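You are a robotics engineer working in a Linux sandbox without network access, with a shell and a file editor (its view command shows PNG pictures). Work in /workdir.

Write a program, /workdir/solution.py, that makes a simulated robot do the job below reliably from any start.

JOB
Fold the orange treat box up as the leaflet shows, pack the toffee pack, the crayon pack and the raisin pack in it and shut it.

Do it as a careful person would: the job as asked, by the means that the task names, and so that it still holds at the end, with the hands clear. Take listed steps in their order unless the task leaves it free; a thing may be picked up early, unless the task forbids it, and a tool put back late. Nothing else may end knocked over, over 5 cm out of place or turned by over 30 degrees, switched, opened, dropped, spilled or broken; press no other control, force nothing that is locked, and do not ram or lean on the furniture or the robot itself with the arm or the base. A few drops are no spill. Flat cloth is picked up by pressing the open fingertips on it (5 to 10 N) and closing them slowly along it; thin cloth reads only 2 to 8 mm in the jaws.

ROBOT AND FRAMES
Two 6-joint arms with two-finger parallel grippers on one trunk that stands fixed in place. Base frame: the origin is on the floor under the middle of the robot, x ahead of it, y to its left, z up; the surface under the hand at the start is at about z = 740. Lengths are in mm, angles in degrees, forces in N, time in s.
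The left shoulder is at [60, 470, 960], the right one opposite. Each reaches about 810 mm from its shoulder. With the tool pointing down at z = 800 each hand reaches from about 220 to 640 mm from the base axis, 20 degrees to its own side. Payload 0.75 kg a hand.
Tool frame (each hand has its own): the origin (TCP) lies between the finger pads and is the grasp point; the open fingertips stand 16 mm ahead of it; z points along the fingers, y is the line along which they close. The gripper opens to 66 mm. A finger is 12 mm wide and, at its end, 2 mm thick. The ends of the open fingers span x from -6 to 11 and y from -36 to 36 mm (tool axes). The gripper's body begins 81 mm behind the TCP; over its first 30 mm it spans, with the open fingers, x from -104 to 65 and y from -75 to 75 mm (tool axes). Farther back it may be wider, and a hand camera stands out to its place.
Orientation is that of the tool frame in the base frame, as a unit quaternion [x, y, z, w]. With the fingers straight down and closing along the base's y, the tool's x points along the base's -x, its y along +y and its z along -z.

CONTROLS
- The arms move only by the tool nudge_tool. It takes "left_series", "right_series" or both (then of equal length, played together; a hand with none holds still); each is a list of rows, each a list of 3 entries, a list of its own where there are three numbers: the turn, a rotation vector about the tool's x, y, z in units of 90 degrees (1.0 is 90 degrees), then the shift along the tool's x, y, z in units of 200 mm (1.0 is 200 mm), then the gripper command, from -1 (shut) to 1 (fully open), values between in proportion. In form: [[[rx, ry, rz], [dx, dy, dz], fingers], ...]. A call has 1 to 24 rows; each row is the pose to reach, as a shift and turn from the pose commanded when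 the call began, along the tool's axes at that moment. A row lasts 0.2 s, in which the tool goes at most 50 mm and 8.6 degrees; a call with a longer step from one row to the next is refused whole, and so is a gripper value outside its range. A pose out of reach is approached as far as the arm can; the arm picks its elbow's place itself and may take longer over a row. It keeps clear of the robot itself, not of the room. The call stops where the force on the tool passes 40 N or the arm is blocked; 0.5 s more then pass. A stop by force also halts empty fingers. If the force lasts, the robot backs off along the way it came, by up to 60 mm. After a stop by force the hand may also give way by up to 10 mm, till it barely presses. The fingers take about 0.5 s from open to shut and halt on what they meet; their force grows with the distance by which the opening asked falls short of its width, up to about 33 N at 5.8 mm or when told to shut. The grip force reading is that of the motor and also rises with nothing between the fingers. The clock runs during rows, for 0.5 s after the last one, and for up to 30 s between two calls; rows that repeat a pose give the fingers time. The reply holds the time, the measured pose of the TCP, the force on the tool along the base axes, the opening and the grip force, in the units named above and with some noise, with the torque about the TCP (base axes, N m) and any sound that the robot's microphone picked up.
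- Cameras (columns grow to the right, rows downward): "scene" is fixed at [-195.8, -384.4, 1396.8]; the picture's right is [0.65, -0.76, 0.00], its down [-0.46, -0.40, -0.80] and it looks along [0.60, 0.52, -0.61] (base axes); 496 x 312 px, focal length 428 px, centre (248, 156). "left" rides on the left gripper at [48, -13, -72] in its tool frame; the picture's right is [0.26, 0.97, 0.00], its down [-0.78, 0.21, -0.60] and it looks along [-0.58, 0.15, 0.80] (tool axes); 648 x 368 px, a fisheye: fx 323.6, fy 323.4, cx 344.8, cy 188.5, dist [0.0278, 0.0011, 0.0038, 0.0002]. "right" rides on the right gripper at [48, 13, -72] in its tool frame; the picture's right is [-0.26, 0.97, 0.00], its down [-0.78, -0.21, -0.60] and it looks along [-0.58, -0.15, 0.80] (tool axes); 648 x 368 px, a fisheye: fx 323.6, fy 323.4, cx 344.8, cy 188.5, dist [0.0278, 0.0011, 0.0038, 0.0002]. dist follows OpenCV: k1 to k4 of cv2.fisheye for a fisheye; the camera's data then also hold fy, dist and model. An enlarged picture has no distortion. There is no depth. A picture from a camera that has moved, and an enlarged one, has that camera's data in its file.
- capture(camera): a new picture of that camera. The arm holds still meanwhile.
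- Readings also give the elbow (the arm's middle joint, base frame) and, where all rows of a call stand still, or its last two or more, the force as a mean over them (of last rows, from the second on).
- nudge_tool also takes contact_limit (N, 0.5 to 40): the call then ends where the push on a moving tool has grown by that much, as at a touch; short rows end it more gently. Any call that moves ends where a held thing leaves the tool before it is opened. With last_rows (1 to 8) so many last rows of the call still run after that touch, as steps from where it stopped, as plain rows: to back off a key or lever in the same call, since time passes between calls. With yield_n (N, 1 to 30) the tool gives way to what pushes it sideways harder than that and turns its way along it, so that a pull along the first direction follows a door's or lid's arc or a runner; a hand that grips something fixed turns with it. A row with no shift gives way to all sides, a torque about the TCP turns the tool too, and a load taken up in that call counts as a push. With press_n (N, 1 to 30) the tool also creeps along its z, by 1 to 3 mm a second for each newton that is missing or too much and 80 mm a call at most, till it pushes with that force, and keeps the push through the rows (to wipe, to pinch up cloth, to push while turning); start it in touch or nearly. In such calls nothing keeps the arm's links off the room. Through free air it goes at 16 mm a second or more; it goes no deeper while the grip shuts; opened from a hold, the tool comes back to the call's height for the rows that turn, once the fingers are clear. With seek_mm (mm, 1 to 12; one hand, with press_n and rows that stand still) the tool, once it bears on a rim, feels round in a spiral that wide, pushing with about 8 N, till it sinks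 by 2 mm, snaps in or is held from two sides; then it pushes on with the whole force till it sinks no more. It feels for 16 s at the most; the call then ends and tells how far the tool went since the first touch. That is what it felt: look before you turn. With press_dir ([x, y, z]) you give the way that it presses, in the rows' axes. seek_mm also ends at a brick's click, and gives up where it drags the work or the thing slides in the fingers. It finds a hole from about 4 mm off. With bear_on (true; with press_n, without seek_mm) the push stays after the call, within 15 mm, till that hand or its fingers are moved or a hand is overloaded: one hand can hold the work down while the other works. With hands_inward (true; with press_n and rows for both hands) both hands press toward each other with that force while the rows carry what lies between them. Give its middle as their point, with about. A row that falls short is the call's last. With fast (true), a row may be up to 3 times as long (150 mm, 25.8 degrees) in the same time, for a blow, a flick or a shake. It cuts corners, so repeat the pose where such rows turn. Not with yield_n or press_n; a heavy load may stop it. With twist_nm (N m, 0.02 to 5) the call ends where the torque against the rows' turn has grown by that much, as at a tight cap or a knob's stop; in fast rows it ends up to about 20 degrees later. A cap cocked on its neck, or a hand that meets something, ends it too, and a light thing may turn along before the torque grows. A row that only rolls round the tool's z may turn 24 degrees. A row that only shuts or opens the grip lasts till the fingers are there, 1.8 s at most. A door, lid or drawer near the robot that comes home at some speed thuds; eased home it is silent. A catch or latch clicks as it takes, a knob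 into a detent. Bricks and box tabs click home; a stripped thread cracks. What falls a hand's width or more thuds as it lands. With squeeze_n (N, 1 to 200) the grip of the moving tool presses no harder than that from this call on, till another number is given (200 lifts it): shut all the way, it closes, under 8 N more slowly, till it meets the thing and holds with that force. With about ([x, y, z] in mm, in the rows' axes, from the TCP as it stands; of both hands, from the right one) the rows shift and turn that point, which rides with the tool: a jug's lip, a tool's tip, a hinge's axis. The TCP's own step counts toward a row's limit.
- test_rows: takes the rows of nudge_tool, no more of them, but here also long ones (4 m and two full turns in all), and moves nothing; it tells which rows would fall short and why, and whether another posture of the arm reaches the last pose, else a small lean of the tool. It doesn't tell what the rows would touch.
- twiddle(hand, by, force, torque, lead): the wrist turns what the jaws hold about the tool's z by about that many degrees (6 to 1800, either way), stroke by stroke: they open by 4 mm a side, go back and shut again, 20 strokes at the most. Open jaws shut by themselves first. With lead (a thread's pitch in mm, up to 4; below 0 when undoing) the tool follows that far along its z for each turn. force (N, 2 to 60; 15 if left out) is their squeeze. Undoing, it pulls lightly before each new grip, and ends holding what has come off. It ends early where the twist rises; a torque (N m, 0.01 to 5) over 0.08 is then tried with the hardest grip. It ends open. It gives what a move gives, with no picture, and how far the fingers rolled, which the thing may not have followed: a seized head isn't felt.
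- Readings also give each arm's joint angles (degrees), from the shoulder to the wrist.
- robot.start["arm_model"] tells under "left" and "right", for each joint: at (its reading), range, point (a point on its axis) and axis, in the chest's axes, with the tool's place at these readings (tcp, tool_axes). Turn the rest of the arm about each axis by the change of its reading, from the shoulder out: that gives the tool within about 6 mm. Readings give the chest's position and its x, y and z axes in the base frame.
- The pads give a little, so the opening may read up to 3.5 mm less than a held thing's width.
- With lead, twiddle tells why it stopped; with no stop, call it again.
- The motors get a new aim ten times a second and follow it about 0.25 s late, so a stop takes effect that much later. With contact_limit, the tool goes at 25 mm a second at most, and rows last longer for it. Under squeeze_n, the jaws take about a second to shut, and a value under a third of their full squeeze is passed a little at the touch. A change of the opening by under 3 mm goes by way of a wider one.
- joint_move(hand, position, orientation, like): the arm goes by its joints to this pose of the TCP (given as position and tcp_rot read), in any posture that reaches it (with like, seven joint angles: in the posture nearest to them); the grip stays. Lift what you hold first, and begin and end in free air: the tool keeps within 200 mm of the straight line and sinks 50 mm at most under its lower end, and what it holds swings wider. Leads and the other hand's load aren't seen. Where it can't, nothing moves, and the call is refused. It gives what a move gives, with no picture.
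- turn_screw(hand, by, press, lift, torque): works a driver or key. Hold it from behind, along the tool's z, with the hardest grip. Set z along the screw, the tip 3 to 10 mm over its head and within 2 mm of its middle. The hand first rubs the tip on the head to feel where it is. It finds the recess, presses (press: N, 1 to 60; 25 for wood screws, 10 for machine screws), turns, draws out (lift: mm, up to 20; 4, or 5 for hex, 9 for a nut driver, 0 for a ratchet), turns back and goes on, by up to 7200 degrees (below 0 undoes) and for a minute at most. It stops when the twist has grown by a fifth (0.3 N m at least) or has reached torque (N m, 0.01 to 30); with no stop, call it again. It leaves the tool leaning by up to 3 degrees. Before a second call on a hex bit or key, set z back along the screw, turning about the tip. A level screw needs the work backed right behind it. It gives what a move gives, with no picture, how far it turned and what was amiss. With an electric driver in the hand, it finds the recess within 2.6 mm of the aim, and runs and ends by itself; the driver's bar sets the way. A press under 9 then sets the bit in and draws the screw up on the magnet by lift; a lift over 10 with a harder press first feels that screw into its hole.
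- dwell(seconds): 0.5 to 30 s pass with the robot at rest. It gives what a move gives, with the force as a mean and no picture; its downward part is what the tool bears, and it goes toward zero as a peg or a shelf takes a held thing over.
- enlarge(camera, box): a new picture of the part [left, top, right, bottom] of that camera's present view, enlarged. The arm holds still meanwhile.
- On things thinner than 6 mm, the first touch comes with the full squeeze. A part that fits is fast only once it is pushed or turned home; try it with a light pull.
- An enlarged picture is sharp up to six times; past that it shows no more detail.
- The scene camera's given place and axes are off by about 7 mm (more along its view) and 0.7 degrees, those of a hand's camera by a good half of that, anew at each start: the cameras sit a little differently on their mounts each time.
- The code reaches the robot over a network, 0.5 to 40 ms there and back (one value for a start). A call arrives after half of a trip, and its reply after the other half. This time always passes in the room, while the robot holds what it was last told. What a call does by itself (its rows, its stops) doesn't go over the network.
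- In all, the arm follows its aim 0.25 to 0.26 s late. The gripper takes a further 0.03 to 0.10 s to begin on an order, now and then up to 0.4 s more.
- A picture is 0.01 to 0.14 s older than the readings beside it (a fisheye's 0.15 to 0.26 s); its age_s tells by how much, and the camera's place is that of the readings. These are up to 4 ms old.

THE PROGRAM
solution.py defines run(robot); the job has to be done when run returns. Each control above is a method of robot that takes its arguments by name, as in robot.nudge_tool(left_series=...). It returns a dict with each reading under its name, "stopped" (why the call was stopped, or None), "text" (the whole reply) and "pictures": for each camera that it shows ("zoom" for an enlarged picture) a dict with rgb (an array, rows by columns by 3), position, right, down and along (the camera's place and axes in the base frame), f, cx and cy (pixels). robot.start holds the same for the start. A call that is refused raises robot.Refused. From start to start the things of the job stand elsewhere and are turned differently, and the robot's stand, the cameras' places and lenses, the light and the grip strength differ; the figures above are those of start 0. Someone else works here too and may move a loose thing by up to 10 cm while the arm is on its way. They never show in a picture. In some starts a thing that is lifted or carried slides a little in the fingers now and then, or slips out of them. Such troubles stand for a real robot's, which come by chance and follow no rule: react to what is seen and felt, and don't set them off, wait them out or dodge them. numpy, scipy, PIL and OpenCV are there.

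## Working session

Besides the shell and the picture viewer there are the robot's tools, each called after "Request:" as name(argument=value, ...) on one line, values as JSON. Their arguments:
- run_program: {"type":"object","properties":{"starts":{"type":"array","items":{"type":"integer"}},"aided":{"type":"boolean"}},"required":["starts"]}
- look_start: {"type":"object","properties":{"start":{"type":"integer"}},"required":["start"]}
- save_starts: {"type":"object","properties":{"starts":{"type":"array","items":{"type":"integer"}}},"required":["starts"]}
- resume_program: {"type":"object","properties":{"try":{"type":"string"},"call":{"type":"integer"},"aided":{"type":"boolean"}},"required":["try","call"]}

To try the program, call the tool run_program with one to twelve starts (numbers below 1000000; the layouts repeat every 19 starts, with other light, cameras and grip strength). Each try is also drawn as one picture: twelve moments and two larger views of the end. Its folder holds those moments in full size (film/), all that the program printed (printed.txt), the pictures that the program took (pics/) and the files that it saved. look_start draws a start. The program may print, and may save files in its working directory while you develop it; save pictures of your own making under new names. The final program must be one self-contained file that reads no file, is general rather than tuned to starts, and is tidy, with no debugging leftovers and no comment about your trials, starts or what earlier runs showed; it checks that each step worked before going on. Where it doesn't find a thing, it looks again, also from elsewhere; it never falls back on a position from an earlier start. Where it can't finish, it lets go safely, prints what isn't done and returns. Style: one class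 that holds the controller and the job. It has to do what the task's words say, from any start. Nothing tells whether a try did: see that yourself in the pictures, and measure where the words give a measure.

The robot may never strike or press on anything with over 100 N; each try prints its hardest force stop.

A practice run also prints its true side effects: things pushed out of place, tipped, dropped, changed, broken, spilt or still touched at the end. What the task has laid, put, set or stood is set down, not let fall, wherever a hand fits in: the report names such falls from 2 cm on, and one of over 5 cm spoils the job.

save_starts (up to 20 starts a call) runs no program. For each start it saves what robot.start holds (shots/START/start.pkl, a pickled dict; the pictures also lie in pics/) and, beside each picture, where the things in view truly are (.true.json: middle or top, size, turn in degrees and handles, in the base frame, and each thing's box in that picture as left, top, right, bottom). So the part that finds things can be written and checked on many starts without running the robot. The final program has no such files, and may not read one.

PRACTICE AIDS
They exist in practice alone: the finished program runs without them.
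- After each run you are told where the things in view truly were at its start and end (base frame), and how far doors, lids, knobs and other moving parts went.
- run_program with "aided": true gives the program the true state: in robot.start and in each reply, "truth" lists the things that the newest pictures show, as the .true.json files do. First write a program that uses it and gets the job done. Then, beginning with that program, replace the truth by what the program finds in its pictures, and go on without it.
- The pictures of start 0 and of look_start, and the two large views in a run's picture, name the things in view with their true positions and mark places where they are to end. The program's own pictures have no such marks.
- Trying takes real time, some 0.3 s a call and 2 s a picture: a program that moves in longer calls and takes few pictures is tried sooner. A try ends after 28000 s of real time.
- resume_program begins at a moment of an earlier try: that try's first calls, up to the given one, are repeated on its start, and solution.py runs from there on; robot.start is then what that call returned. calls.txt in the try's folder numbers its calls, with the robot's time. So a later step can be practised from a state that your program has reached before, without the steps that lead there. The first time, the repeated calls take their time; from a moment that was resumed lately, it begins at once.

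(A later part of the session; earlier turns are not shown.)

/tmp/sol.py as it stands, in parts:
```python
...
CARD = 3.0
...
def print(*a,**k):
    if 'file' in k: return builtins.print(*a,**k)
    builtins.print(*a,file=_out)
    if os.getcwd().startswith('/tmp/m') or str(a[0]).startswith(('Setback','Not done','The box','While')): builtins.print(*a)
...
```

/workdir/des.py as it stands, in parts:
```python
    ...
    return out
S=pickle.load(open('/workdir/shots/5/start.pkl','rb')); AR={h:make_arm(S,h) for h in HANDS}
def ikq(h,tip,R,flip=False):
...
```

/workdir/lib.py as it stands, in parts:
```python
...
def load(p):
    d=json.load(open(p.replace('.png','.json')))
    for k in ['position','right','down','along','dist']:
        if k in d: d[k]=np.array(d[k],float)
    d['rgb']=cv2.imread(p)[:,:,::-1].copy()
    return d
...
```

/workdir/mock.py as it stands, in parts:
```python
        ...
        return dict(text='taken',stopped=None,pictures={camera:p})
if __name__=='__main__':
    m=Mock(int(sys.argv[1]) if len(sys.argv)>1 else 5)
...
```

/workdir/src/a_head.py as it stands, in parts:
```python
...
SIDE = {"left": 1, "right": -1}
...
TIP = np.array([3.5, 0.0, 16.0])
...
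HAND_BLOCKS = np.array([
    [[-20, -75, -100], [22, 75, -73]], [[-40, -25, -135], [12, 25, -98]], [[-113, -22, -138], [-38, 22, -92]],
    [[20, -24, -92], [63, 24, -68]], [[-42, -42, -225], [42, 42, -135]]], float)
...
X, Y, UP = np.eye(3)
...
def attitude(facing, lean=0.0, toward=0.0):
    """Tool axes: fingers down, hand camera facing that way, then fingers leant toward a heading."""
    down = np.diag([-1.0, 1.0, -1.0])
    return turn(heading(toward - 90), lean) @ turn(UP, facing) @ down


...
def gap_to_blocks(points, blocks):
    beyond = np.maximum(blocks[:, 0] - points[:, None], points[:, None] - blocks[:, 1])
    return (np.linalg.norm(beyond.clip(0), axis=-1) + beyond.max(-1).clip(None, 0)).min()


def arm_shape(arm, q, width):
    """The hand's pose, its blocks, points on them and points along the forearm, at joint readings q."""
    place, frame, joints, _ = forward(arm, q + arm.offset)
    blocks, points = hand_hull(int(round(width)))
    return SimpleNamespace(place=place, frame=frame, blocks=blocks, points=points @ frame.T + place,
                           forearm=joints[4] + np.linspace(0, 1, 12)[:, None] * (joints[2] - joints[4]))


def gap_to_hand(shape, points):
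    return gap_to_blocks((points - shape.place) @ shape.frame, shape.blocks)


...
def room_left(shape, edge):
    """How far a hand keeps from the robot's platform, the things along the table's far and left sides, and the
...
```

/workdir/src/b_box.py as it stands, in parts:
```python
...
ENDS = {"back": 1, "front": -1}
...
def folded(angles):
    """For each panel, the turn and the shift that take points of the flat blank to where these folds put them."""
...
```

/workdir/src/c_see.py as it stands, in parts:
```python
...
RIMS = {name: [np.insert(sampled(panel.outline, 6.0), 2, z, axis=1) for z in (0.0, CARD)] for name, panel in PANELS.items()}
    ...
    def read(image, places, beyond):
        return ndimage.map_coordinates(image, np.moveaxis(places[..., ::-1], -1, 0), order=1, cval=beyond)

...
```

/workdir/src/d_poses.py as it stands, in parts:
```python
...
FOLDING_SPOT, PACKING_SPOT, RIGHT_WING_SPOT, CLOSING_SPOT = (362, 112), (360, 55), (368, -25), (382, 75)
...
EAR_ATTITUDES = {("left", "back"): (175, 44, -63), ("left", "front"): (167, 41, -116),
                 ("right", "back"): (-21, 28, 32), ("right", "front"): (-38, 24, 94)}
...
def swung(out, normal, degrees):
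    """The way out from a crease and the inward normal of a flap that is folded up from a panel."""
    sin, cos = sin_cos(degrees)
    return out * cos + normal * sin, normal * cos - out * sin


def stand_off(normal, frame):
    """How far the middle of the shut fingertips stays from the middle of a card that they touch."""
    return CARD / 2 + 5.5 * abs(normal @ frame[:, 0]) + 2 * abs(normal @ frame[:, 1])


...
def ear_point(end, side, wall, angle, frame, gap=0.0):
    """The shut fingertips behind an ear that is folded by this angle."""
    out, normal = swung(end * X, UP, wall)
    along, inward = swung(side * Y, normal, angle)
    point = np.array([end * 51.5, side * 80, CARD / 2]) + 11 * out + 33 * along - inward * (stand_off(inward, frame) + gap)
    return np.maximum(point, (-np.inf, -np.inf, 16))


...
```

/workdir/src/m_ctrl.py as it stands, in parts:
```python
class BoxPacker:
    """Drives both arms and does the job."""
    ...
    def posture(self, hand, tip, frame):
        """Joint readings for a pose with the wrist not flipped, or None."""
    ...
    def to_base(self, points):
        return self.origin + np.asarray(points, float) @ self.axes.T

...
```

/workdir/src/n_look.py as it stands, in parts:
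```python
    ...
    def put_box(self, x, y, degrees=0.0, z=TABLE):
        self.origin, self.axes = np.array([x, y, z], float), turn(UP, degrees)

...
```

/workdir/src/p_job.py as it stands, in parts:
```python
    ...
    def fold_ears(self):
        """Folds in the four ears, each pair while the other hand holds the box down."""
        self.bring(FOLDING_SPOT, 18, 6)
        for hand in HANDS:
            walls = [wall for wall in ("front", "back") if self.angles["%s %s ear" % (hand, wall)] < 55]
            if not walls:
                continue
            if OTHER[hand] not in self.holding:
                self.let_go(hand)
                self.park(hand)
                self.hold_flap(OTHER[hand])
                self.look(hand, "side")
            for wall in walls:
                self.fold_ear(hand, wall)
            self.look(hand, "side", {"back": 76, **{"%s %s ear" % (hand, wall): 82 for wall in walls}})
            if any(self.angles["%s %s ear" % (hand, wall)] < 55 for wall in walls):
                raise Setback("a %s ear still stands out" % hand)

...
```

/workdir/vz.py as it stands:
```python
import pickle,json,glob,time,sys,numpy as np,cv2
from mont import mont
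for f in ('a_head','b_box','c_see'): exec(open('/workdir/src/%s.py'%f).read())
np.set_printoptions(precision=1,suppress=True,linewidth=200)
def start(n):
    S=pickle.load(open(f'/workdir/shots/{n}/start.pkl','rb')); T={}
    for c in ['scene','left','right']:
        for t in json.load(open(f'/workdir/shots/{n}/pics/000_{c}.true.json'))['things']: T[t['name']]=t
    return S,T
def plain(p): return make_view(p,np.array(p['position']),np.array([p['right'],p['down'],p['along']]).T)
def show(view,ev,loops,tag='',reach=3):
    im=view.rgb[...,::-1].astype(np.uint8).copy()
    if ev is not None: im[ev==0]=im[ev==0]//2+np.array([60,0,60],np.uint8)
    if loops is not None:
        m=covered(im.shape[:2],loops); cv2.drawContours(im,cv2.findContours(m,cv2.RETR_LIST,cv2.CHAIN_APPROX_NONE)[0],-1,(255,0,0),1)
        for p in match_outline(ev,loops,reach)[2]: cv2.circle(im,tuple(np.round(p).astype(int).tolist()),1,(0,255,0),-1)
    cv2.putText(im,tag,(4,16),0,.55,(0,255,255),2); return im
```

```bash
cd /workdir && for r in runs/049* runs/052* ; do echo == $r; cut -c1-230 $r/printed.txt | tail -32; done; grep -n -A16 'def roll8(' dev_old.py
```

```text
== runs/049_start5
120 wall in F[ 4  3 -3] w0.0 R[ 55.2 -88.7  94. ] e[ 1.2 -0.7 -1. ] box[0. 0. 2.] -0 t0 LID=3 lfe=81 lbe=83 rbe=81 rw=4 B~93 F~81
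121 off F[ 5  3 -1] w0.0 R[ 100.6 -149.3  118.6] e[ 0.6  0.7 -1.4] box[0. 0. 2.] -0 t0 F=81 B=87 lfe=81 lbe=83 rbe=81 LID~88
MARK in call 121 t 231.2
127 touch F[ -6 -11   8] w61.1 R[  -0.2 -156.4    5.6] e[-0.2 -6.2 -1. ] box[0. 1. 2.] -0 t0 lfe=81 rfe=80 lbe=83 rbe=81 B~87 F~81 LID~88
128 lift F[ 0 -4  0] w60.5 R[   1.6 -134.1   50.8] e[ 1.6 -4.1  0.7] box[1. 2. 1.] -0 t0 lfe=81 rfe=80 lbe=83 rbe=81 rt=22 ri=32 B~87 F~81 LID~88
129 back F[ 2  4 -2] w60.2 R[   0.1 -175.    55.1] e[0.1 0.2 1.9] box[1. 2. 1.] -0 t0 lfe=81 rfe=80 lbe=83 rbe=81 rt=7 ri=12 B~87 F~81 LID~88
134 touch F[-3 -8  3] w60.8 R[   0.7 -155.7    6.2] e[ 0.7 -4.7 -2.4] box[0. 0. 2.] -0 t0 lfe=81 rfe=80 lbe=83 rbe=81 rt=6 ri=12 B~87 F~81 LID~88
135 lift 30 F[ 0 -3 -1] w60.5 R[   1.9 -139.    39.1] e[ 1.9 -3.8 -2.5] box[0. 0. 1.] 1 t0 lfe=81 rfe=80 lbe=83 rbe=81 ro=7 rt=18 ri=26 B~87 F~81 LID~88
136 lift 60 F[-2 -7  1] w60.2 R[   1.2 -101.8   75.9] e[ 1.2 -2.9 -1.4] box[0. 0. 3.] 1 t1 lfe=81 rfe=80 lbe=83 rbe=81 ro=30 rt=24 ri=32 B~87 F~81 LID~88
137 lift 90 F[-3 -8  2] w60.2 R[  1.6 -51.9  87.2] e[ 1.6 -0.7  0.1] box[0. 0. 1.] 1 t0 lfe=81 rfe=84 lbe=83 ro=67 rt=24 ri=31 B~84 F~81
MARK up call 137 t 259.2
138 over F[-2 -8  3] w60.2 R[  1.8 -40.2  77.8] e[ 1.8 -0.2 -0.8] box[0. 0. 1.] 1 t0 lfe=81 rfe=88 lbe=83 ro=85 rt=20 ri=25 B~84 F~81
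139 over F[-3 -8  5] w60.5 R[  2.5 -24.2  55.7] e[ 2.5 -1.2  1.1] box[0. 0. 1.] 1 t0 F=81 lfe=81 rfe=90 lbe=83 ro=90 rt=63 ri=30 B~84
141 back F[ 2  4 -1] w60.2 R[   1.1 -183.8  114.9] e[1.1 1.2 0.3] box[0. 0. 2.] 1 t0 B=84 lfe=81 lbe=83 rt=30 ri=15 F~81 LID~85
MARK over call 141 t 266.8
143 up F[-2 -7  2] w46.1 R[  1.2 -96.9  71.9] e[ 1.2 -1.9 -0.7] box[0. 0. 1.] 0 t0 lfe=81 rfe=88 lbe=83 rbe=88 ro=84 rt=36 ri=16 B~82 F~81 LID~84
144 over F[-3 -6  4] w45.8 R[  2.9 -81.4  55.3] e[ 2.9 -0.4  2.7] box[0. 0. 1.] 0 t0 lfe=81 rfe=90 lbe=83 rbe=90 ro=90 rt=66 ri=29 B~82 F~81 LID~84
145 roll F[1 0 6] w46.1 R[  3.1 -80.3  47.4] e[3.1 0.7 6.8] box[0. 0. 1.] 0 t0 lfe=81 rfe=90 lbe=83 rbe=90 ro=90 rt=76 ri=39 B~82 F~82 LID~84
146 roll F[-1 -3  3] w41.6 R[  0.4 -75.2  32.5] e[0.4 4.3 3.9] box[0. 0. 1.] 0 t0 lfe=81 rfe=89 lbe=83 rbe=89 ro=88 rt=88 ri=50 B~83 F~82 LID~84
MARK half call 146 t 276.2
147 roll F[-2 -4  3] w27.2 R[  0.4 -72.1  25.2] e[0.4 2.4 2.6] box[0. 0. 1.] 0 t0 F=83 lfe=81 rfe=89 lbe=83 rbe=89 ro=88 rt=87 ri=64 B~83
148 squeezed F[0 1 2] w8.3 R[  1.7 -77.9  25.5] e[1.7 2.1 5.9] box[1. 1. 1.] 0 t0 lfe=81 rfe=90 lbe=83 rbe=90 ro=90 rt=70 ri=110 B~84 F~84 LID~85
MARK squeezed call 148 t 278.9
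149 let go F[0 1 2] w40.3 R[  2.3 -77.6  20.4] e[2.3 2.4 0.8] box[1. 1. 1.] 0 t0 lfe=81 rfe=89 lbe=83 rbe=89 ro=88 rt=68 ri=88 B~84 F~84 LID~85
== runs/052_start5
   ! 149 heard: click
149 down F[ 5  0 27] w9.3 R[  0.8 -78.2  22.7] e[ 0.8  1.8 10.7] box[1. 1. 1.] 0 t0 F=84 lfe=81 rfe=89 lbe=83 ro=90 rt=82 ri=99 B~84 LID~85
150 holding F[10  8 14] w8.6 R[ -5.3 -78.7  22.6] e[-5.3  1.3  4.6] box[-3.  0.  1.] -2 t0 F=84 lfe=81 rfe=89 lbe=83 ro=90 rt=82 ri=98 B~84 LID~85
MARK right call 151 t 284.2
159 touch F[-8 16  9] w0.0 L[  2.7 189.7   1.3] e[2.7 7.7 0.3] box[-2. -1.  4.] -1 t2 F=84 B=84 rfe=89 ro=90 rt=86 ri=95 LID~85
160 lift F[ 0  4 -1] w0.0 L[  3.9 162.9  46.7] e[3.9 1.1 1.7] box[-2. -2.  2.] -2 t0 F=84 rfe=89 lbe=83 lo=6 lt=16 li=38 ro=89 rt=86 ri=95 B~84 LID~85
161 back F[-2  2  2] w0.0 L[  0.8 201.    6.4] e[ 0.8 -2.   1.4] box[-2. -2.  3.] -2 t1 F=84 B=84 rfe=89 li=15 ro=90 rt=87 ri=94 LID~85
162 touch F[-4  8  4] w0.0 L[  1.8 185.6   5. ] e[ 1.8  2.6 -0. ] box[-2. -2.  3.] -2 t1 F=84 B=84 rfe=89 lo=-4 lt=5 li=21 ro=89 rt=87 ri=94 LID~85
163 lift 30 F[-1  2 -2] w0.0 L[  1.7 167.2  40. ] e[1.7 0.2 1.6] box[-1. -2.  3.] -2 t1 F=84 rfe=89 lbe=83 lo=8 lt=13 li=34 ro=89 rt=87 ri=94 B~84 LID~85
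164 lift 60 F[ 0  2 -1] w0.0 L[  2.7 131.4  77.1] e[2.7 1.5 1.7] box[-2. -2.  4.] -2 t2 lfe=81 rfe=89 lbe=83 lo=35 lt=15 li=36 ro=90 rt=88 ri=93 B~84 F~84 LID~85
165 lift 87 F[0 0 3] w45.8 L[  2.  108.6  85.4] e[ 2.  -0.4  2. ] box[-2. -2.  3.] -2 t1 lfe=85 rfe=89 lbe=86 lo=70 lt=14 li=34 ro=89 rt=88 ri=93 B~84 F~84 LID~85
MARK up call 165 t 315.4
166 over F[-2  3  4] w45.8 L[ 4.2 80.3 52.7] e[ 4.2 -0.3  4.1] box[-2. -2.  2.] -2 t0 lfe=90 rfe=89 lbe=91 lo=91 lt=59 li=36 ro=89 rt=88 ri=93 B~84 F~84 LID~85
167 roll F[-1  1  3] w42.2 L[ 2.5 73.1 39.2] e[ 2.5 -5.6  4.2] box[-2. -2.  1.] -2 t0 lfe=89 rfe=89 lbe=89 lo=86 lt=85 li=35 ro=89 rt=88 ri=93 B~84 F~84 LID~85
170 left alone F[-2  2  3] w42.2 L[ 3.  72.  39.2] e[ 3.  -6.7  4.3] box[-4. -1.  1.] 0 t0 F=84 B=84 lfe=89 lbe=89 lo=85 lt=85 li=33 rt=87
171 roll F[-1  3  3] w35.8 L[ 2.8 74.5 32.8] e[ 2.8 -2.5  4.2] box[-4.  6.  1.] 0 t0 F=84 B=84 lfe=89 lbe=89 lo=87 lt=91 li=41 rt=87
172 roll F[-1  1  1] w25.6 L[ 3.8 70.2 26.2] e[ 3.8 -4.3  3.6] box[-3. -3.  1.] 0 t0 F=84 B=84 lfe=90 lbe=90 lo=88 lt=91 li=60 rt=87
173 squeezed F[ 3 -3  0] w16.6 L[ 3.9 77.2 26.2] e[ 3.9 -2.8  4.6] box[-3.  0.  1.] 0 t0 F=84 B=84 lfe=89 lbe=89 lo=89 lt=86 li=78 rt=87
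174 down F[-5  8 34] w16.0 L[ 1.8 77.2 25.6] e[ 1.8 -2.8 13. ] box[-4.  0.  1.] 1 t0 F=84 B=84 lfe=89 lbe=89 lo=89 lt=83 li=82 rt=87
176 let go F[ 1 -1  3] w30.4 L[ 2.1 77.8 24.2] e[ 2.1 -2.2  2.6] box[-5.  6.  1.] 0 t0 F=84 B=84 lfe=89 lbe=89 lo=87 lt=77 li=71 rt=87
MARK rolled call 177 t 335.6
292:def roll8(c,sg):
293-    h=HANDS[sg<0]; G=lambda *r,**k:c.go(**k,**{h:list(r)}); o=HANDS[sg>0]
294-    def S(ya,z,yb=None):
295-        yb=ya+46 if yb is None else yb; return (np.array([0,sg*(ya+yb)/2,z+2.6]),attitude(0,30,0),yb-ya)
296-    G(S(165,100),S(165,54),step=20); G(S(135,56),S(110,68),S(88,73),S(72,70),step=8,hold=1); rep(c,'up',h)
297-    G(S(62,60),S(58,50),step=6,hold=1); rep(c,'over',h)
298-    G(S(58,38,104),step=6,hold=1); rep(c,'roll',h)
299-    G(S(59,26,100),step=6,hold=1); rep(c,'roll',h); c.mark('half')
300-    G(S(61,20,88),step=6,hold=1); rep(c,'roll',h)
301-    p=S(75,17,85)[0]
302-    G((p,None,0),step=20,hold=4); rep(c,'squeezed',h); c.mark('squeezed')
303-    G((p,None,40),step=20,hold=3); rep(c,'let go',h)
304-def lift1(c,sg):
305-    h=HANDS[sg<0]; G=lambda *r,**k:c.go(**k,**{h:list(r)}); A=attitude(0,30,0); w=60
306-    c.travel(h,(0,sg*150,110),A,w)
307-    A=turn((1,0,0),-sg*6)@A
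308-    B=lambda y,z:(np.array([0,sg*y,z])+A[:,1]*np.sign(A[1,1])*(-sg*w/2),A,w)
```

```bash
cd /workdir && sed -n 1,40p mock.py | cut -c1-200; cat t6.py | head -30; grep -h 'fold_ear:' runs/083_start5/log.txt | cut -c1-220 | head -40
```

```text
import sys,pickle,json,os,copy,numpy as np,cv2
from types import SimpleNamespace
from scipy.spatial.transform import Rotation as Rot
GAP=float(os.environ.get('GAP',12))
D='/tmp/m'+os.environ.get('M',''); os.makedirs(D,exist_ok=True); os.chdir(D); os.system('rm -f %s/*'%D)
G={}; exec(compile(open(os.environ.get('SOL','/workdir/solution.py')).read(),'/workdir/solution.py','exec'),G); g=SimpleNamespace(**G)
G['deflection']=lambda *a:np.zeros(6)
COL={'crayon':(55,100,170),'toffee':(220,190,60),'raisin':(200,50,35)}
class Mock:
    class Refused(Exception): pass
    def __init__(s,n):
        s.start=pickle.load(open(f'/workdir/shots/{n}/start.pkl','rb')); T={}
        for c in ['scene','left','right']:
            for t in json.load(open(f'/workdir/shots/{n}/pics/000_{c}.true.json'))['things']: T[t['name']]=t
        s.edge=-267 if n%19==5 else -222; s.inbox={}; s.t=0; s.calls=0; s.pics=0; b=T['orange treat box']; s.blank=[*b['centre'][:2],b['yaw']+90]
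        s.packs={k:[*T[k+' pack']['centre'][:2],T[k+' pack']['yaw']+90] for k in COL}
        s.arms={h:g.make_arm(s.start,h) for h in g.HANDS}; s.q={h:a.rest.copy() for h,a in s.arms.items()}; s.c=copy.deepcopy(s.q); s.w={h:66 for h in s.q}
        s.qlog=[]; s.off={h:np.zeros(6) for h in s.q}; s.flat=True
    def sync(s,dev):
        s.flat=False; s.packs={k:p.values for k,p in dev.packs.items()}
        for h,a in dev.arms.items(): s.q[h]=a.read.copy(); s.c[h]=a.sent.copy(); s.arms[h].offset=a.offset; s.arms[h].mount=a.mount
    def nudge_tool(s,**kw):
        H=[h for h in s.q if kw.get(h+'_series') is not None]; base={h:g.forward(s.arms[h],s.c[h])[:2] for h in H}; d=s.dev
        n=len(kw[H[0]+'_series']); assert 1<=n<=24; gaps=[]; low=room=bx=999; q5=9; free=d.where.startswith('travel')
        box=d.to_base(g.box_points(d.angles))
        for k in range(n):
            for h in H:
                r,dd,gr=kw[h+'_series'][k]; a=s.arms[h]; p0,r0=base[h]; assert -1<=gr<=1
                s.c[h]=g.inverse(a,p0+r0@np.array(dd)*200,r0@g.rot(np.array(r)*np.pi/2),s.c[h]); s.w[h]=(gr+1)*33
                s.q[h]=np.clip(s.q[h],s.c[h]+g.JOINT_LAG[1],s.c[h]+g.JOINT_LAG[0]); s.qlog.append((h,s.q[h].copy())); q5=min(q5,s.q[h][4])
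            S={h:g.arm_shape(s.arms[h],s.q[h],s.w[h]) for h in s.q}
            for h in H:
                low=min(low,(g.block_points(g.HAND_BLOCKS)@S[h].frame.T+S[h].place)[:,2].min()-740); room=min(room,g.room_left(S[h],d.edge))
                if free: bx=min(bx,g.gap_to_hand(S[h],box))
            gaps.append(g.arm_gap(*S.values()))
        o=''
        if min(gaps)<GAP: o+=' GAP %d'%min(gaps)
        if low<-6 or room<12: o+=' ROOM table %.0f room %.0f'%(low,room)
        if bx<8: o+=' BOX %.0f'%bx
        if q5<.12: o+=' q5 %.0f'%np.degrees(q5)
from vz import *
import des
from des import AR,ikq
rg=np.random.default_rng(int(sys.argv[1]))
S,_=start(5); LAY=[(400,152,28),(301,156,10),(320,91,26),(352,73,-30),(370,160,-31),(438,126,16),(286,144,15)]
flat=box_faces({})
def camera(h):
    p=S['pictures'][h]; R=Rotation.from_quat(S[h+'_tcp_rot']).as_matrix(); v=plain(p); v.place=R.T@(v.place-S[h+'_position']); v.axes=R.T@v.axes; return v
V={h:camera(h) for h in HANDS}
dark=np.median([cv2.cvtColor(start(n)[0]['pictures']['left']['rgb'],cv2.COLOR_RGB2HSV)[...,2] for n in range(19)],0)<75
DK={'left':cv2.dilate(dark.astype(np.uint8),np.ones((15,15)))>0}; DK['right']=np.roll(DK['left'][:,::-1],41,1); DK['right'][:,:41]=DK['right'][:,41:42]
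m=covered((900,900),[f[:,:2]*2+(300,450) for f in flat]); m=cv2.morphologyEx(m,cv2.MORPH_CLOSE,np.ones((9,9)))
C=max(cv2.findContours(m,cv2.RETR_EXTERNAL,cv2.CHAIN_APPROX_NONE)[0],key=len)[::10,0]; OUT=np.c_[(C-(300,450))/2,np.full(len(C),2.)]
def cam(h,q,x):
    p,R=forward(AR[h],q+np.radians(x[:6]))[:2]; return p+R@(V[h].place+x[6:9]),R@rot(np.radians(x[9:12]))@V[h].axes
def info(h,q):
    p,R=cam(h,q,np.zeros(12)); J=[]
    for e in np.eye(12)*.01:
        a,b=cam(h,q,e); J.append(np.r_[a-p,np.degrees(rotvec(b@R.T))]/.01)
    J=np.array(J).T; v=moved_view(V[h],np.zeros(6)); v.place,v.axes=p,R; out=[];cnt=[]
    for L in LAY:
        P=placed([OUT],*L)[0]; u=project(v,P); n=unit((np.roll(u,-1,0)-np.roll(u,1,0))[:,::-1]*(1,-1)+1e-9)
        ok=(u>3).all(1)&(u<(644,364)).all(1); ok[ok]=~DK[h][u[ok,1].astype(int),u[ok,0].astype(int)]
        G=np.array([((project(moved_view(v,e),P)-u)*n).sum(1)[ok]/.01 for e in np.eye(6)*.01]).T
        cov=np.linalg.inv(G.T@G+np.eye(6)*1e-4)+np.diag([1,1,1,.06,.06,.06]); cnt.append(ok.sum())
        B=np.zeros((6,3)); B[0,0]=B[1,1]=1; B[:3,2]=np.cross(UP,p-(370,108,740))*np.pi/180; B[5,2]=1
        K=np.c_[J,-B]; out.append(K.T@np.linalg.inv(cov)@K)
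    return np.array(out),min(cnt)
exec(open('dev.py').read().split('class Dev')[0]); BoxPacker=object; exec('def fin'+open('dev.py').read().split('def fin')[1])
W={'left':[((70,95,3),attitude(0,20,90)),((-70,95,3),attitude(0,20,90)),fork(1,1,0,45,up=-1),fork(1,1,150,42,up=-1),fork(-1,1,0,45,up=-1),fork(-1,1,150,42,-14,up=-1),((50,110,20),attitude(178,44,-56)),((-50,110,20),attitude(167,41,-104)),((0,195,2),turn((1,0,0),-18)@attitude(0)),((0,80,15),turn((1,0,0),-10)@attitude(0,30,0)),tuckpose(1,50,10,y=25),((70,-30,2),attitude(0))],
130 t270 fold_ear:1172<fold_ears L[-84.5 142.7 19.8] e[0.9 -2.3 -0.2] F[-1 2 2] w0.0 box[-2. 0. 2.] -0 t0 rbe=-10 rfe=-13
134 t274 fold_ear:1173<fold_ears L[-83.7 112.3 17.2] e[1.7 -0.7 1.2] F[-1 1 2] w0.0 box[-2. 0. 2.] -0 t0 rbe=-10 rfe=-13 F=80
135 t279 fold_ear:1174<fold_ears L[-35.9 53.7 14.2] e[0.5 2.6 -1.8] F[4 -1 -2] w0.0 box[-1. 0. 2.] -0 t0 lfe=163 rbe=-10 F=80 rfe=-13
136 t281 fold_ear:1175<fold_ears L[-30.1 102.7 13.9] e[-1.7 0.4 -2.7] F[3 -2 -3] w0.0 box[-1. 0. 2.] -0 t0 lfe=84 rbe=-10 rfe=-13
137 t283 fold_ear:1176<fold_ears L[-27.5 132.9 114.4] e[1. 0.7 -2.2] F[-1 1 -2] w0.0 box[-1. 0. 2.] -0 t0 rbe=-10 rfe=-13 lfe=84
139 t286 fold_ear:1172<fold_ears L[86.2 143.2 20.3] e[0.5 -1.8 0.3] F[-2 1 2] w0.0 box[-1. 0. 2.] -0 t0 rbe=-10 rfe=-13
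143 t290 fold_ear:1173<fold_ears L[86. 114. 16.4] e[0.3 1. 0.4] F[-3 2 2] w0.0 box[-1. 0. 2.] -0 t0 rbe=-10 rfe=-13
144 t295 fold_ear:1174<fold_ears L[37.8 51.8 15.3] e[0.8 0.9 -0.7] F[-3 1 2] w0.0 box[-1. 0. 2.] -0 t0 lbe=157 rbe=-10 lfe=84 B=79 rfe=-13
145 t297 fold_ear:1175<fold_ears L[28. 100.7 16.7] e[-0.2 -0.7 -0.2] F[1 -1 0] w0.0 box[-1. 0. 2.] -0 t0 lbe=81 lfe=73 rbe=-10 rfe=-13
146 t298 fold_ear:1176<fold_ears L[28.9 134.1 118.1] e[0.7 2.6 1.2] F[-1 0 -1] w0.0 box[-1. 0. 2.] -0 t0 rbe=-10 rfe=-13 lbe=81 lfe=73
165 t343 fold_ear:1172<fold_ears R[-85.3 -146.2 20.8] e[0.3 -1.2 0.8] F[-2 -3 2] w0.0 box[-2. -1. 2.] 0 t0 lfe=73 rfe=-13 lbe=81
169 t347 fold_ear:1173<fold_ears R[-86.2 -112.4 17.2] e[-0.6 0.6 1.2] F[-3 -3 0] w0.0 box[-2. -0. 2.] 0 t0 rfe=-13 lfe=73 lbe=81
170 t352 fold_ear:1174<fold_ears R[-33.9 -52.2 16.1] e[1.6 -0.8 0.1] F[-1 -4 1] w0.0 box[-2. -0. 2.] 0 t0 rfe=161 lfe=73 lbe=81 F=79 rbe=-10 B=79
171 t354 fold_ear:1175<fold_ears R[-26.3 -101.8 14.3] e[0.7 -1.7 -2.2] F[2 3 -2] w0.0 box[-2. -0. 2.] 0 t0 rfe=84 lfe=73 lbe=81 rbe=-10 F=79
172 t355 fold_ear:1176<fold_ears R[-26.5 -129.5 116.6] e[0.5 0.5 0.2] F[-1 -1 -2] w0.0 box[-2. -0. 2.] 0 t0 lfe=73 lbe=81 rfe=83
174 t358 fold_ear:1172<fold_ears R[84.3 -143.9 20.8] e[-1.1 1.1 0.8] F[-3 -5 3] w0.0 box[-2. -0. 2.] 0 t0 lfe=73 rbe=-10 lbe=81
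178 t362 fold_ear:1173<fold_ears R[105.9 -126.1 28.5] e[20.5 -13.1 12.5] F[2 -20 12] w0.0 box[0. 2. 7.] 1 t4 lo=4 rbe=-10 lfe=73 lbe=81
179 t364 fold_ear:1174<fold_ears R[66.9 -126.7 28.5] e[0. 0. 0.] F[-1 -4 0] w0.0 box[2. 2. 1.] 2 t0 rbe=13 lfe=73 lbe=81 rfe=83
199 t410 fold_ear:1172<fold_ears R[-84. -144.3 21.6] e[1.7 0.7 1.6] F[-2 -4 2] w0.0 box[-3. -0. 2.] -0 t0 lbe=81 lfe=73 rfe=83
203 t414 fold_ear:1173<fold_ears R[-85.4 -113.2 17.8] e[0.4 -0.2 1.8] F[-2 -3 1] w0.0 box[-3. -0. 2.] -0 t0 lbe=81 lfe=73 rfe=83
204 t419 fold_ear:1174<fold_ears R[-34.3 -52.1 15. ] e[1.5 -0.7 -1. ] F[-2 -5 2] w0.0 box[-4. 22. 1.] -5 t0 rfe=115 lfe=77 lbe=80 rbe=13 F=79
205 t421 fold_ear:1175<fold_ears R[-25.8 -100.1 15.1] e[1.5 -0.1 -1.8] F[4 4 -2] w0.0 box[-4. 22. 1.] -5 t0 lfe=77 lbe=80 rfe=83 rbe=13
206 t422 fold_ear:1176<fold_ears R[-24.6 -129.6 116.1] e[2.6 0.4 -0.8] F[-1 0 -3] w0.0 box[-4. 22. 1.] -5 t0 lfe=77 lbe=80 F=79 B=85
208 t425 fold_ear:1172<fold_ears R[82.8 -147.2 19.3] e[-2. -2.2 -0.7] F[-2 -3 1] w0.0 box[-4. 22. 1.] -5 t0 lfe=77 lbe=80 rbe=13 F=79
210 t428 fold_ear:1173<fold_ears R[94.1 -119.1 19.1] e[9.3 -6.1 3.1] F[-2 -9 5] w0.0 box[6. 25. 2.] 1 t0 lfe=81 lbe=87 rbe=13 rw=12
211 t432 fold_ear:1174<fold_ears R[37.6 -51.7 14.6] e[2.5 -0.6 -1.4] F[-4 -6 0] w0.0 box[-23. 78. 2.] -28 t0 lbe=81 lfe=114 rbe=13 B=87 F=78 rw=14
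212 t435 fold_ear:1175<fold_ears R[28.5 -103. 13.4] e[1.3 -0.4 -2.6] F[3 4 -3] w0.0 box[-24. 78. 2.] -28 t0 lbe=80 lfe=113 B=87 F=78 rbe=13 rw=14
213 t436 fold_ear:1176<fold_ears R[27.9 -132.8 115.4] e[0.7 -0.2 -0.6] F[-1 0 -2] w0.0 box[-24. 78. 2.] -28 t0 lbe=80 lfe=113 B=87 F=78 rw=14
```

```bash
cd /workdir && cat > t7.py <<'E'
import pickle,numpy as np
exec(''.join(open('src/'+f).read() for f in 'a_head.py b_box.py c_see.py d_poses.py m_ctrl.py n_look.py p_job.py'.split()))
class R: start=pickle.load(open('shots/5/start.pkl','rb'))
c=BoxPacker(R); c.put_box(*FOLDING_SPOT)
def dense(angles,names):
    places=folded(angles); out=[]
    for n in names:
        r=RIMS[n][0]
        for s in (1,.8,.6,.3): out.append((r*s+r.mean(0)*(1-s)+(0,0,1.5))@places[n][0].T+places[n][1])
    return c.to_base(np.concatenate(out))
def shape(h,p,f):
    q=c.posture(h,c.to_base(p),f)
    return (None,None) if q is None else (arm_shape(c.arms[h],q,0),q)
if __name__=='__main__':
  for (h,w),att in EAR_ATTITUDES.items():
    side,end=SIDE[h],ENDS[w]; ear='%s %s ear'%(h,w)
    cands=[att]+{('right','back'):[(-21,28,60),(-21,28,85),(-10,24,94),(0,22,90),(-21,20,90),(-30,20,100)],('right','front'):[(-38,24,70),(-38,24,80)]}.get((h,w),[])
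    for a in cands:
      f=attitude(*a)
      for gap in (26,34,42):
        p=ear_point(end,side,80,0,f,gap); s,q=shape(h,p,f)
        if s is None: print(h,w,a,gap,'no'); continue
        o=[]
        for e0 in (-17,0):
            A={'back':80,'front':80,ear:e0}; P=dense(A,[ear]); Q=dense(A,['lid','tuck',h+' wing'])
            ps=[shape(h,p+(np.array([p[0],side*160,20])-p)*t,f)[0] for t in np.linspace(0,1,6)]
            o.append('%.0f'%min(gap_to_hand(x,P) for x in ps))
        print(h,w,a,gap,'ear',o,'lid %.0f'%min(gap_to_hand(x,Q) for x in ps),'room %.0f'%min(room_left(x,-222) for x in ps),'q5 %.0f q4 %.0f'%tuple(np.degrees(q[[4,3]])))
      o=[]
      for ang in (0,30,60,90,120,160):
        p=ear_point(end,side,80,ang,f); s,q=shape(h,p,f); A={'back':80,'front':80}
        o.append('%d:%.0f/%.0f'%(ang,gap_to_hand(s,dense(A,['lid','tuck',h+' wing'])),gap_to_hand(s,dense({**A,ear:ang},[ear]))) if s else 'no')
      print('     sweep lid/ear',o)
E
python3 t7.py
```

```text
left back (175, 44, -63) 26 ear ['-4', '-0'] lid 12 room -2 q5 30 q4 108
left back (175, 44, -63) 34 ear ['1', '3'] lid 5 room -2 q5 30 q4 106
left back (175, 44, -63) 42 ear ['3', '10'] lid 1 room -2 q5 30 q4 104
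     sweep lid/ear ['0:17/-5', '30:25/-5', '60:31/-3', '90:27/-1', '120:19/1', '160:0/1']
left front (167, 41, -116) 26 ear ['-2', '7'] lid 75 room 5 q5 46 q4 65
left front (167, 41, -116) 34 ear ['5', '14'] lid 82 room 5 q5 46 q4 67
left front (167, 41, -116) 42 ear ['10', '16'] lid 90 room 5 q5 45 q4 68
     sweep lid/ear ['0:51/-5', '30:37/-5', '60:19/-2', '90:6/-0', '120:4/-1', '160:13/-0']
right back (-21, 28, 32) 26 ear ['-5', '0'] lid -10 room 71 q5 31 q4 -19
right back (-21, 28, 32) 34 ear ['1', '6'] lid -13 room 71 q5 32 q4 -18
right back (-21, 28, 32) 42 ear ['4', '8'] lid -13 room 71 q5 33 q4 -17
     sweep lid/ear ['0:5/-5', '30:10/-6', '60:19/-5', '90:27/-4', '120:20/-2', '160:8/0']
right back (-21, 28, 60) 26 ear ['-2', '6'] lid -12 room 54 q5 29 q4 12
right back (-21, 28, 60) 34 ear ['5', '13'] lid -8 room 54 q5 30 q4 12
right back (-21, 28, 60) 42 ear ['10', '18'] lid -1 room 54 q5 31 q4 12
     sweep lid/ear ['0:-5/-6', '30:8/-5', '60:14/-4', '90:17/-2', '120:7/-2', '160:-6/-2']
right back (-21, 28, 85) 26 ear ['1', '12'] lid 3 room 45 q5 41 q4 28
right back (-21, 28, 85) 34 ear ['9', '19'] lid 9 room 45 q5 42 q4 28
right back (-21, 28, 85) 42 ear ['16', '26'] lid 7 room 45 q5 44 q4 27
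     sweep lid/ear ['0:-8/-6', '30:-8/-3', '60:1/-2', '90:6/-1', '120:3/-2', '160:-5/-4']
right back (-10, 24, 94) 26 ear ['4', '16'] lid 1 room 56 q5 51 q4 24
right back (-10, 24, 94) 34 ear ['12', '23'] lid 8 room 56 q5 52 q4 23
right back (-10, 24, 94) 42 ear ['19', '31'] lid 7 room 56 q5 54 q4 23
     sweep lid/ear ['0:-13/-5', '30:-7/-4', '60:2/-3', '90:3/-2', '120:-5/-3', '160:-10/-5']
right back (0, 22, 90) 26 ear ['5', '13'] lid -8 room 63 q5 51 q4 20
right back (0, 22, 90) 34 ear ['13', '20'] lid -0 room 63 q5 52 q4 20
right back (0, 22, 90) 42 ear ['20', '27'] lid 8 room 61 q5 54 q4 20
     sweep lid/ear ['0:-10/-5', '30:2/-5', '60:4/-3', '90:-4/-3', '120:-10/-3', '160:-7/-4']
right back (-21, 20, 90) 26 ear ['1', '13'] lid 1 room 68 q5 53 q4 18
right back (-21, 20, 90) 34 ear ['9', '20'] lid -2 room 68 q5 54 q4 17
right back (-21, 20, 90) 42 ear ['17', '27'] lid -4 room 62 q5 56 q4 17
     sweep lid/ear ['0:-12/-5', '30:-11/-4', '60:-3/-3', '90:3/-3', '120:-8/-3', '160:-8/-5']
right back (-30, 20, 100) 26 ear ['3', '14'] lid -5 room 66 q5 58 q4 19
right back (-30, 20, 100) 34 ear ['9', '20'] lid -8 room 63 q5 60 q4 19
right back (-30, 20, 100) 42 ear ['17', '26'] lid -11 room 56 q5 62 q4 19
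     sweep lid/ear ['0:-6/-5', '30:-12/-3', '60:-13/-2', '90:-8/-3', '120:-8/-4', '160:-13/-6']
right front (-38, 24, 94) 26 ear ['-1', '6'] lid 88 room 57 q5 28 q4 29
right front (-38, 24, 94) 34 ear ['3', '9'] lid 96 room 49 q5 27 q4 30
right front (-38, 24, 94) 42 ear ['9', '16'] lid 104 room 41 q5 27 q4 30
     sweep lid/ear ['0:63/-5', '30:45/-5', '60:31/-4', '90:25/-1', '120:26/0', '160:23/-2']
right front (-38, 24, 70) 26 ear ['1', '11'] lid 107 room 40 q5 20 q4 8
right front (-38, 24, 70) 34 ear ['6', '16'] lid 115 room 32 q5 19 q4 7
right front (-38, 24, 70) 42 ear ['14', '22'] lid 122 room 24 q5 19 q4 6
     sweep lid/ear ['0:82/-5', '30:63/-6', '60:49/-4', '90:43/-2', '120:43/-0', '160:36/-6']
right front (-38, 24, 80) 26 ear ['-0', '9'] lid 99 room 47 q5 22 q4 20
right front (-38, 24, 80) 34 ear ['5', '13'] lid 107 room 39 q5 21 q4 19
right front (-38, 24, 80) 42 ear ['13', '19'] lid 115 room 31 q5 21 q4 19
     sweep lid/ear ['0:74/-5', '30:56/-6', '60:42/-3', '90:36/-2', '120:37/-0', '160:31/-4']
```

```bash
cd /workdir && cat > t8.py <<'E'
exec(open('t7.py').read().split("if __name__")[0])
import sys
zs=np.r_[16:-12:-4,-12:-74:-8,-73]
def sec(z): 
    Z=[-73,-28,-12,-4,16]; return [np.interp(z,Z,v) for v in ([-27,-18,-11,-10.1,-1.7],[28,18,14,11.7,8.2],[27,19,13,11,2.5])]
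FB=np.array([[[sec(b)[0],-sec(b)[2],b],[sec(b)[1],sec(b)[2],a]] for a,b in zip(zs,zs[1:])]); BL=np.r_[HAND_BLOCKS,FB]
def gap(p,f,P): return gap_to_blocks((P-(c.to_base(p)-f@TIP))@f,BL)
def ep(end,side,wall,angle,frame,gap=0.0,r=33,h=11):
    out, normal = swung(end * X, UP, wall); along, inward = swung(side * Y, normal, angle)
    point = np.array([end * 51.5, side * 80, CARD / 2]) + h * out + r * along - inward * (stand_off(inward, frame) + gap)
    return np.maximum(point, (-np.inf, -np.inf, 16))
h,w=sys.argv[1:3]; side,end=SIDE[h],ENDS[w]; ear='%s %s ear'%(h,w)
Q=np.r_[dense({'back':76},['lid','tuck',h+' wing']),dense({'back':82},['lid','tuck',h+' wing'])]; Q=Q[(Q[:,1]-112)*side>-30]
P=np.r_[dense({'back':79,'front':79,ear:-17},[ear])]
def score(v,show=False):
    a0,a1,g,r=v[:3],v[3:6],v[6],v[7]; f0=attitude(*a0); p=ep(end,side,79,0,f0,g,r)
    line=[p+(np.array([p[0],side*160,20])-p)*t for t in np.linspace(0,1,5)]
    e=min(gap(x,f0,P) for x in line); l=min(gap(x,f0,Q) for x in line+[ep(end,side,79,0,f0,g*t,r) for t in (.33,.66)])
    sw=[];q5=9;room=99
    for ang in (0,25,50,80,120,160):
        f=attitude(*(a0+(a1-a0)*min(1,ang/120))); x=ep(end,side,79,ang,f,0,r); sw.append(gap(x,f,Q))
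        if ang in (0,80,160):
            s,q=shape(h,p if ang==0 else x,f)
            if s is None: return -99
            q5=min(q5,np.degrees(q[4])); room=min(room,room_left(s,-222))
    if show: print(np.round(v).astype(int),'ear %.0f lid %.0f'%(e,l),'sweep',np.round(sw),'q5 %.0f room %.0f'%(q5,room))
    return min(e-3,l,min(sw),(q5-18),room+(8 if h=='left' else -20),12)-np.abs(a0-a1).sum()*.01
a=np.array(EAR_ATTITUDES[h,w],float); v=np.r_[a,a,26,33]; best=score(v,True); rg=np.random.default_rng(1)
for k in range(int(sys.argv[3])):
    u=v+rg.normal(size=8)*[12,4,12,12,4,12,4,1.5]*rg.choice([.3,1,2])*(rg.random(8)<.5); u[7]=np.clip(u[7],31,38); u[6]=np.clip(u[6],24,46); u[[1,4]]=np.clip(u[[1,4]],5,46)
    s=score(u)
    if s>best: best,v=s,u
score(v,True)
E
(timeout 280 python3 t8.py right back 1500 & timeout 280 python3 t8.py left back 1200; wait; timeout 100 python3 t8.py right front 400 & timeout 100 python3 t8.py left front 400; wait)
```

```text
[175  44 -63 175  44 -63  26  33] ear -2 lid 8 sweep [25. 31. 31. 25. 16. -2.] q5 9 room 32
[175  44 -63 175  44 -63  26  33] ear -2 lid 8 sweep [25. 31. 31. 25. 16. -2.] q5 9 room 32
[-21  28  32 -21  28  32  26  33] ear -2 lid -13 sweep [ 5. 15. 22. 28. 17.  5.] q5 9 room 93
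[-26  35  58 -26  35  58  24  31] ear -2 lid -8 sweep [-1.  5. 15. 25. 19.  5.] q5 9 room 69
[-38  24  94 -38  24  94  26  33] ear -1 lid 68 sweep [59. 44. 31. 23. 23. 22.] q5 9 room 57
[-38  24  94 -38  24  94  26  33] ear -1 lid 68 sweep [59. 44. 31. 23. 23. 22.] q5 9 room 57
[ 167   41 -116  167   41 -116   26   33] ear -1 lid 56 sweep [49. 37. 22.  6.  1. 11.] q5 9 room 32
[ 167   41 -116  167   41 -116   26   33] ear -1 lid 56 sweep [49. 37. 22.  6.  1. 11.] q5 9 room 32
```

```bash
cd /workdir && sed -i 's/q5=9;/q5=99;/' t8.py && (timeout 280 python3 t8.py right back 2500 & timeout 280 python3 t8.py left back 2000; wait; timeout 100 python3 t8.py right front 400 & timeout 100 python3 t8.py left front 400; wait)
```

```text
[175  44 -63 175  44 -63  26  33] ear -2 lid 8 sweep [25. 31. 31. 25. 16. -2.] q5 27 room 32
[167  46 -91 167  46 -20  45  33] ear 19 lid 12 sweep [13. 31. 31. 44. 40. 27.] q5 30 room 6
[-21  28  32 -21  28  32  26  33] ear -2 lid -13 sweep [ 5. 15. 22. 28. 17.  5.] q5 31 room 93
[ -1  43  85 -39  28  -3  38  38] ear 17 lid 12 sweep [13. 21. 32. 37. 31. 14.] q5 30 room 32
[-38  24  94 -38  24  94  26  33] ear -1 lid 68 sweep [59. 44. 31. 23. 23. 22.] q5 28 room 57
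[-10  45  99 -32  46  99  46  31] ear 15 lid 71 sweep [69. 61. 42. 26. 19. 31.] q5 30 room 43
[ 167   41 -116  167   41 -116   26   33] ear -1 lid 56 sweep [49. 37. 22.  6.  1. 11.] q5 46 room 32
[ 165   30 -107  166   30 -107   44   32] ear 16 lid 73 sweep [59. 46. 32. 18. 13. 23.] q5 32 room 10
```

```bash
cd /workdir && sed -i 's/if ang in (0,80,160):/if show or ang in (0,80,160):/' t8.py && sed -i '/^a=np.array(EAR/,$d' t8.py && cat >> t8.py <<'E'
for v in eval(sys.argv[3]): score(np.array(v,float),True)
E
python3 t8.py right back "[(-1,43,85,-39,28,-3,38,38),(-1,43,85,-21,28,32,38,36),(-1,40,88,-21,28,25,38,36),(-5,36,90,-25,26,20,38,37),(-1,43,85,-1,43,85,38,37),(-1,43,90,-21,22,30,36,37)]"
python3 t8.py left back "[(175,44,-63,175,44,-63,36,33),(170,44,-80,170,44,-50,36,34),(170,44,-80,170,44,-50,36,36)]"
python3 t8.py right front "[(-38,24,94,-38,24,94,42,35),(-20,35,97,-30,30,97,40,35),(-20,35,97,-20,35,97,40,35)]"
python3 t8.py left front "[(167,41,-116,167,41,-116,38,35),(167,38,-108,167,38,-108,38,35)]"
```

```text
[ -1  43  85 -39  28  -3  38  38] ear 17 lid 11 sweep [12. 21. 32. 37. 32. 14.] q5 9 room 33
[ -1  43  85 -21  28  32  38  36] ear 17 lid 9 sweep [11. 16. 28. 31. 18.  5.] q5 10 room 33
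[ -1  40  88 -21  28  25  38  36] ear 18 lid 5 sweep [ 6. 13. 27. 31. 21.  7.] q5 12 room 38
[ -5  36  90 -25  26  20  38  37] ear 18 lid 1 sweep [ 1.  6. 25. 31. 20.  6.] q5 16 room 46
[-1 43 85 -1 43 85 38 37] ear 17 lid 10 sweep [12. 14. 23. 24. 13. -3.] q5 25 room 33
[ -1  43  90 -21  22  30  36  37] ear 16 lid 11 sweep [11. 12. 26. 26. 11. -2.] q5 14 room 32
[175  44 -63 175  44 -63  36  33] ear 3 lid 1 sweep [25. 31. 31. 25. 16. -2.] q5 27 room 32
[170  44 -80 170  44 -50  36  34] ear 8 lid 8 sweep [20. 31. 29. 29. 28.  8.] q5 24 room 15
[170  44 -80 170  44 -50  36  36] ear 8 lid 10 sweep [21. 32. 30. 31. 30.  9.] q5 24 room 13
[-38  24  94 -38  24  94  42  35] ear 13 lid 73 sweep [60. 43. 29. 21. 21. 20.] q5 26 room 41
[-20  35  97 -30  30  97  40  35] ear 12 lid 78 sweep [73. 55. 39. 27. 23. 13.] q5 23 room 44
[-20  35  97 -20  35  97  40  35] ear 12 lid 78 sweep [73. 58. 43. 34. 19.  5.] q5 23 room 44
[ 167   41 -116  167   41 -116   38   35] ear 9 lid 61 sweep [50. 37. 22.  4. -1. 10.] q5 45 room 25
[ 167   38 -108  167   38 -108   38   35] ear 12 lid 70 sweep [58. 44. 29. 14.  9. 19.] q5 39 room 14
```

```bash
cd /workdir && python3 t8.py right back "[(f,l,t,f,l,t,38,36) for f in (-20,-10,5) for l in (42,47) for t in (80,88)]"; python3 t8.py left back "[(f,l,t,f,l,t,38,36) for f in (165,175) for l in (44,47) for t in (-65,-72)]"
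```

```text
[-20  42  80 -20  42  80  38  36] ear 14 lid 8 sweep [10. 13. 11. 16. 15.  1.] q5 21 room 36
[-20  42  88 -20  42  88  38  36] ear 16 lid 10 sweep [ 9. 11.  7.  5.  4. -8.] q5 28 room 34
[-20  47  80 -20  47  80  38  36] ear 15 lid 16 sweep [19. 23. 20. 17. 16.  2.] q5 21 room 25
[-20  47  88 -20  47  88  38  36] ear 17 lid 18 sweep [17. 20. 17.  5.  4. -8.] q5 29 room 23
[-10  42  80 -10  42  80  38  36] ear 15 lid 6 sweep [10. 12. 17. 25. 18. -1.] q5 21 room 36
[-10  42  88 -10  42  88  38  36] ear 17 lid 8 sweep [ 9. 10.  7. 17. 12. -3.] q5 28 room 34
[-10  47  80 -10  47  80  38  36] ear 15 lid 15 sweep [19. 22. 23. 28. 20.  5.] q5 21 room 25
[-10  47  88 -10  47  88  38  36] ear 17 lid 17 sweep [18. 20. 15. 17. 11. -3.] q5 29 room 23
[ 5 42 80  5 42 80 38 36] ear 15 lid 6 sweep [10. 22. 27. 27.  7. -6.] q5 21 room 37
[ 5 42 88  5 42 88 38 36] ear 18 lid 8 sweep [ 8. 13. 24. 21.  6. -7.] q5 28 room 34
[ 5 47 80  5 47 80 38 36] ear 15 lid 16 sweep [18. 28. 31. 29. 16. -0.] q5 21 room 26
[ 5 47 88  5 47 88 38 36] ear 17 lid 18 sweep [17. 20. 27. 24. 15. -1.] q5 29 room 23
[165  44 -65 165  44 -65  38  36] ear 4 lid 7 sweep [27. 32. 29. 28. 16. -4.] q5 27 room 24
[165  44 -72 165  44 -72  38  36] ear 6 lid 5 sweep [28. 33. 27. 21.  9. -8.] q5 30 room 16
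[165  47 -65 165  47 -65  38  36] ear 3 lid 11 sweep [30. 37. 34. 32. 19. -2.] q5 31 room 18
[165  47 -72 165  47 -72  38  36] ear 6 lid 10 sweep [30. 35. 32. 24. 11. -7.] q5 33 room 10
[175  44 -65 175  44 -65  38  36] ear 6 lid 2 sweep [28. 34. 33. 26. 16. -3.] q5 27 room 27
[175  44 -72 175  44 -72  38  36] ear 8 lid 6 sweep [24. 33. 34. 20.  8. -9.] q5 30 room 21
[175  47 -65 175  47 -65  38  36] ear 5 lid 7 sweep [31. 36. 38. 30. 18. -1.] q5 31 room 19
[175  47 -72 175  47 -72  38  36] ear 8 lid 12 sweep [28. 35. 38. 25. 10. -8.] q5 33 room 14
```

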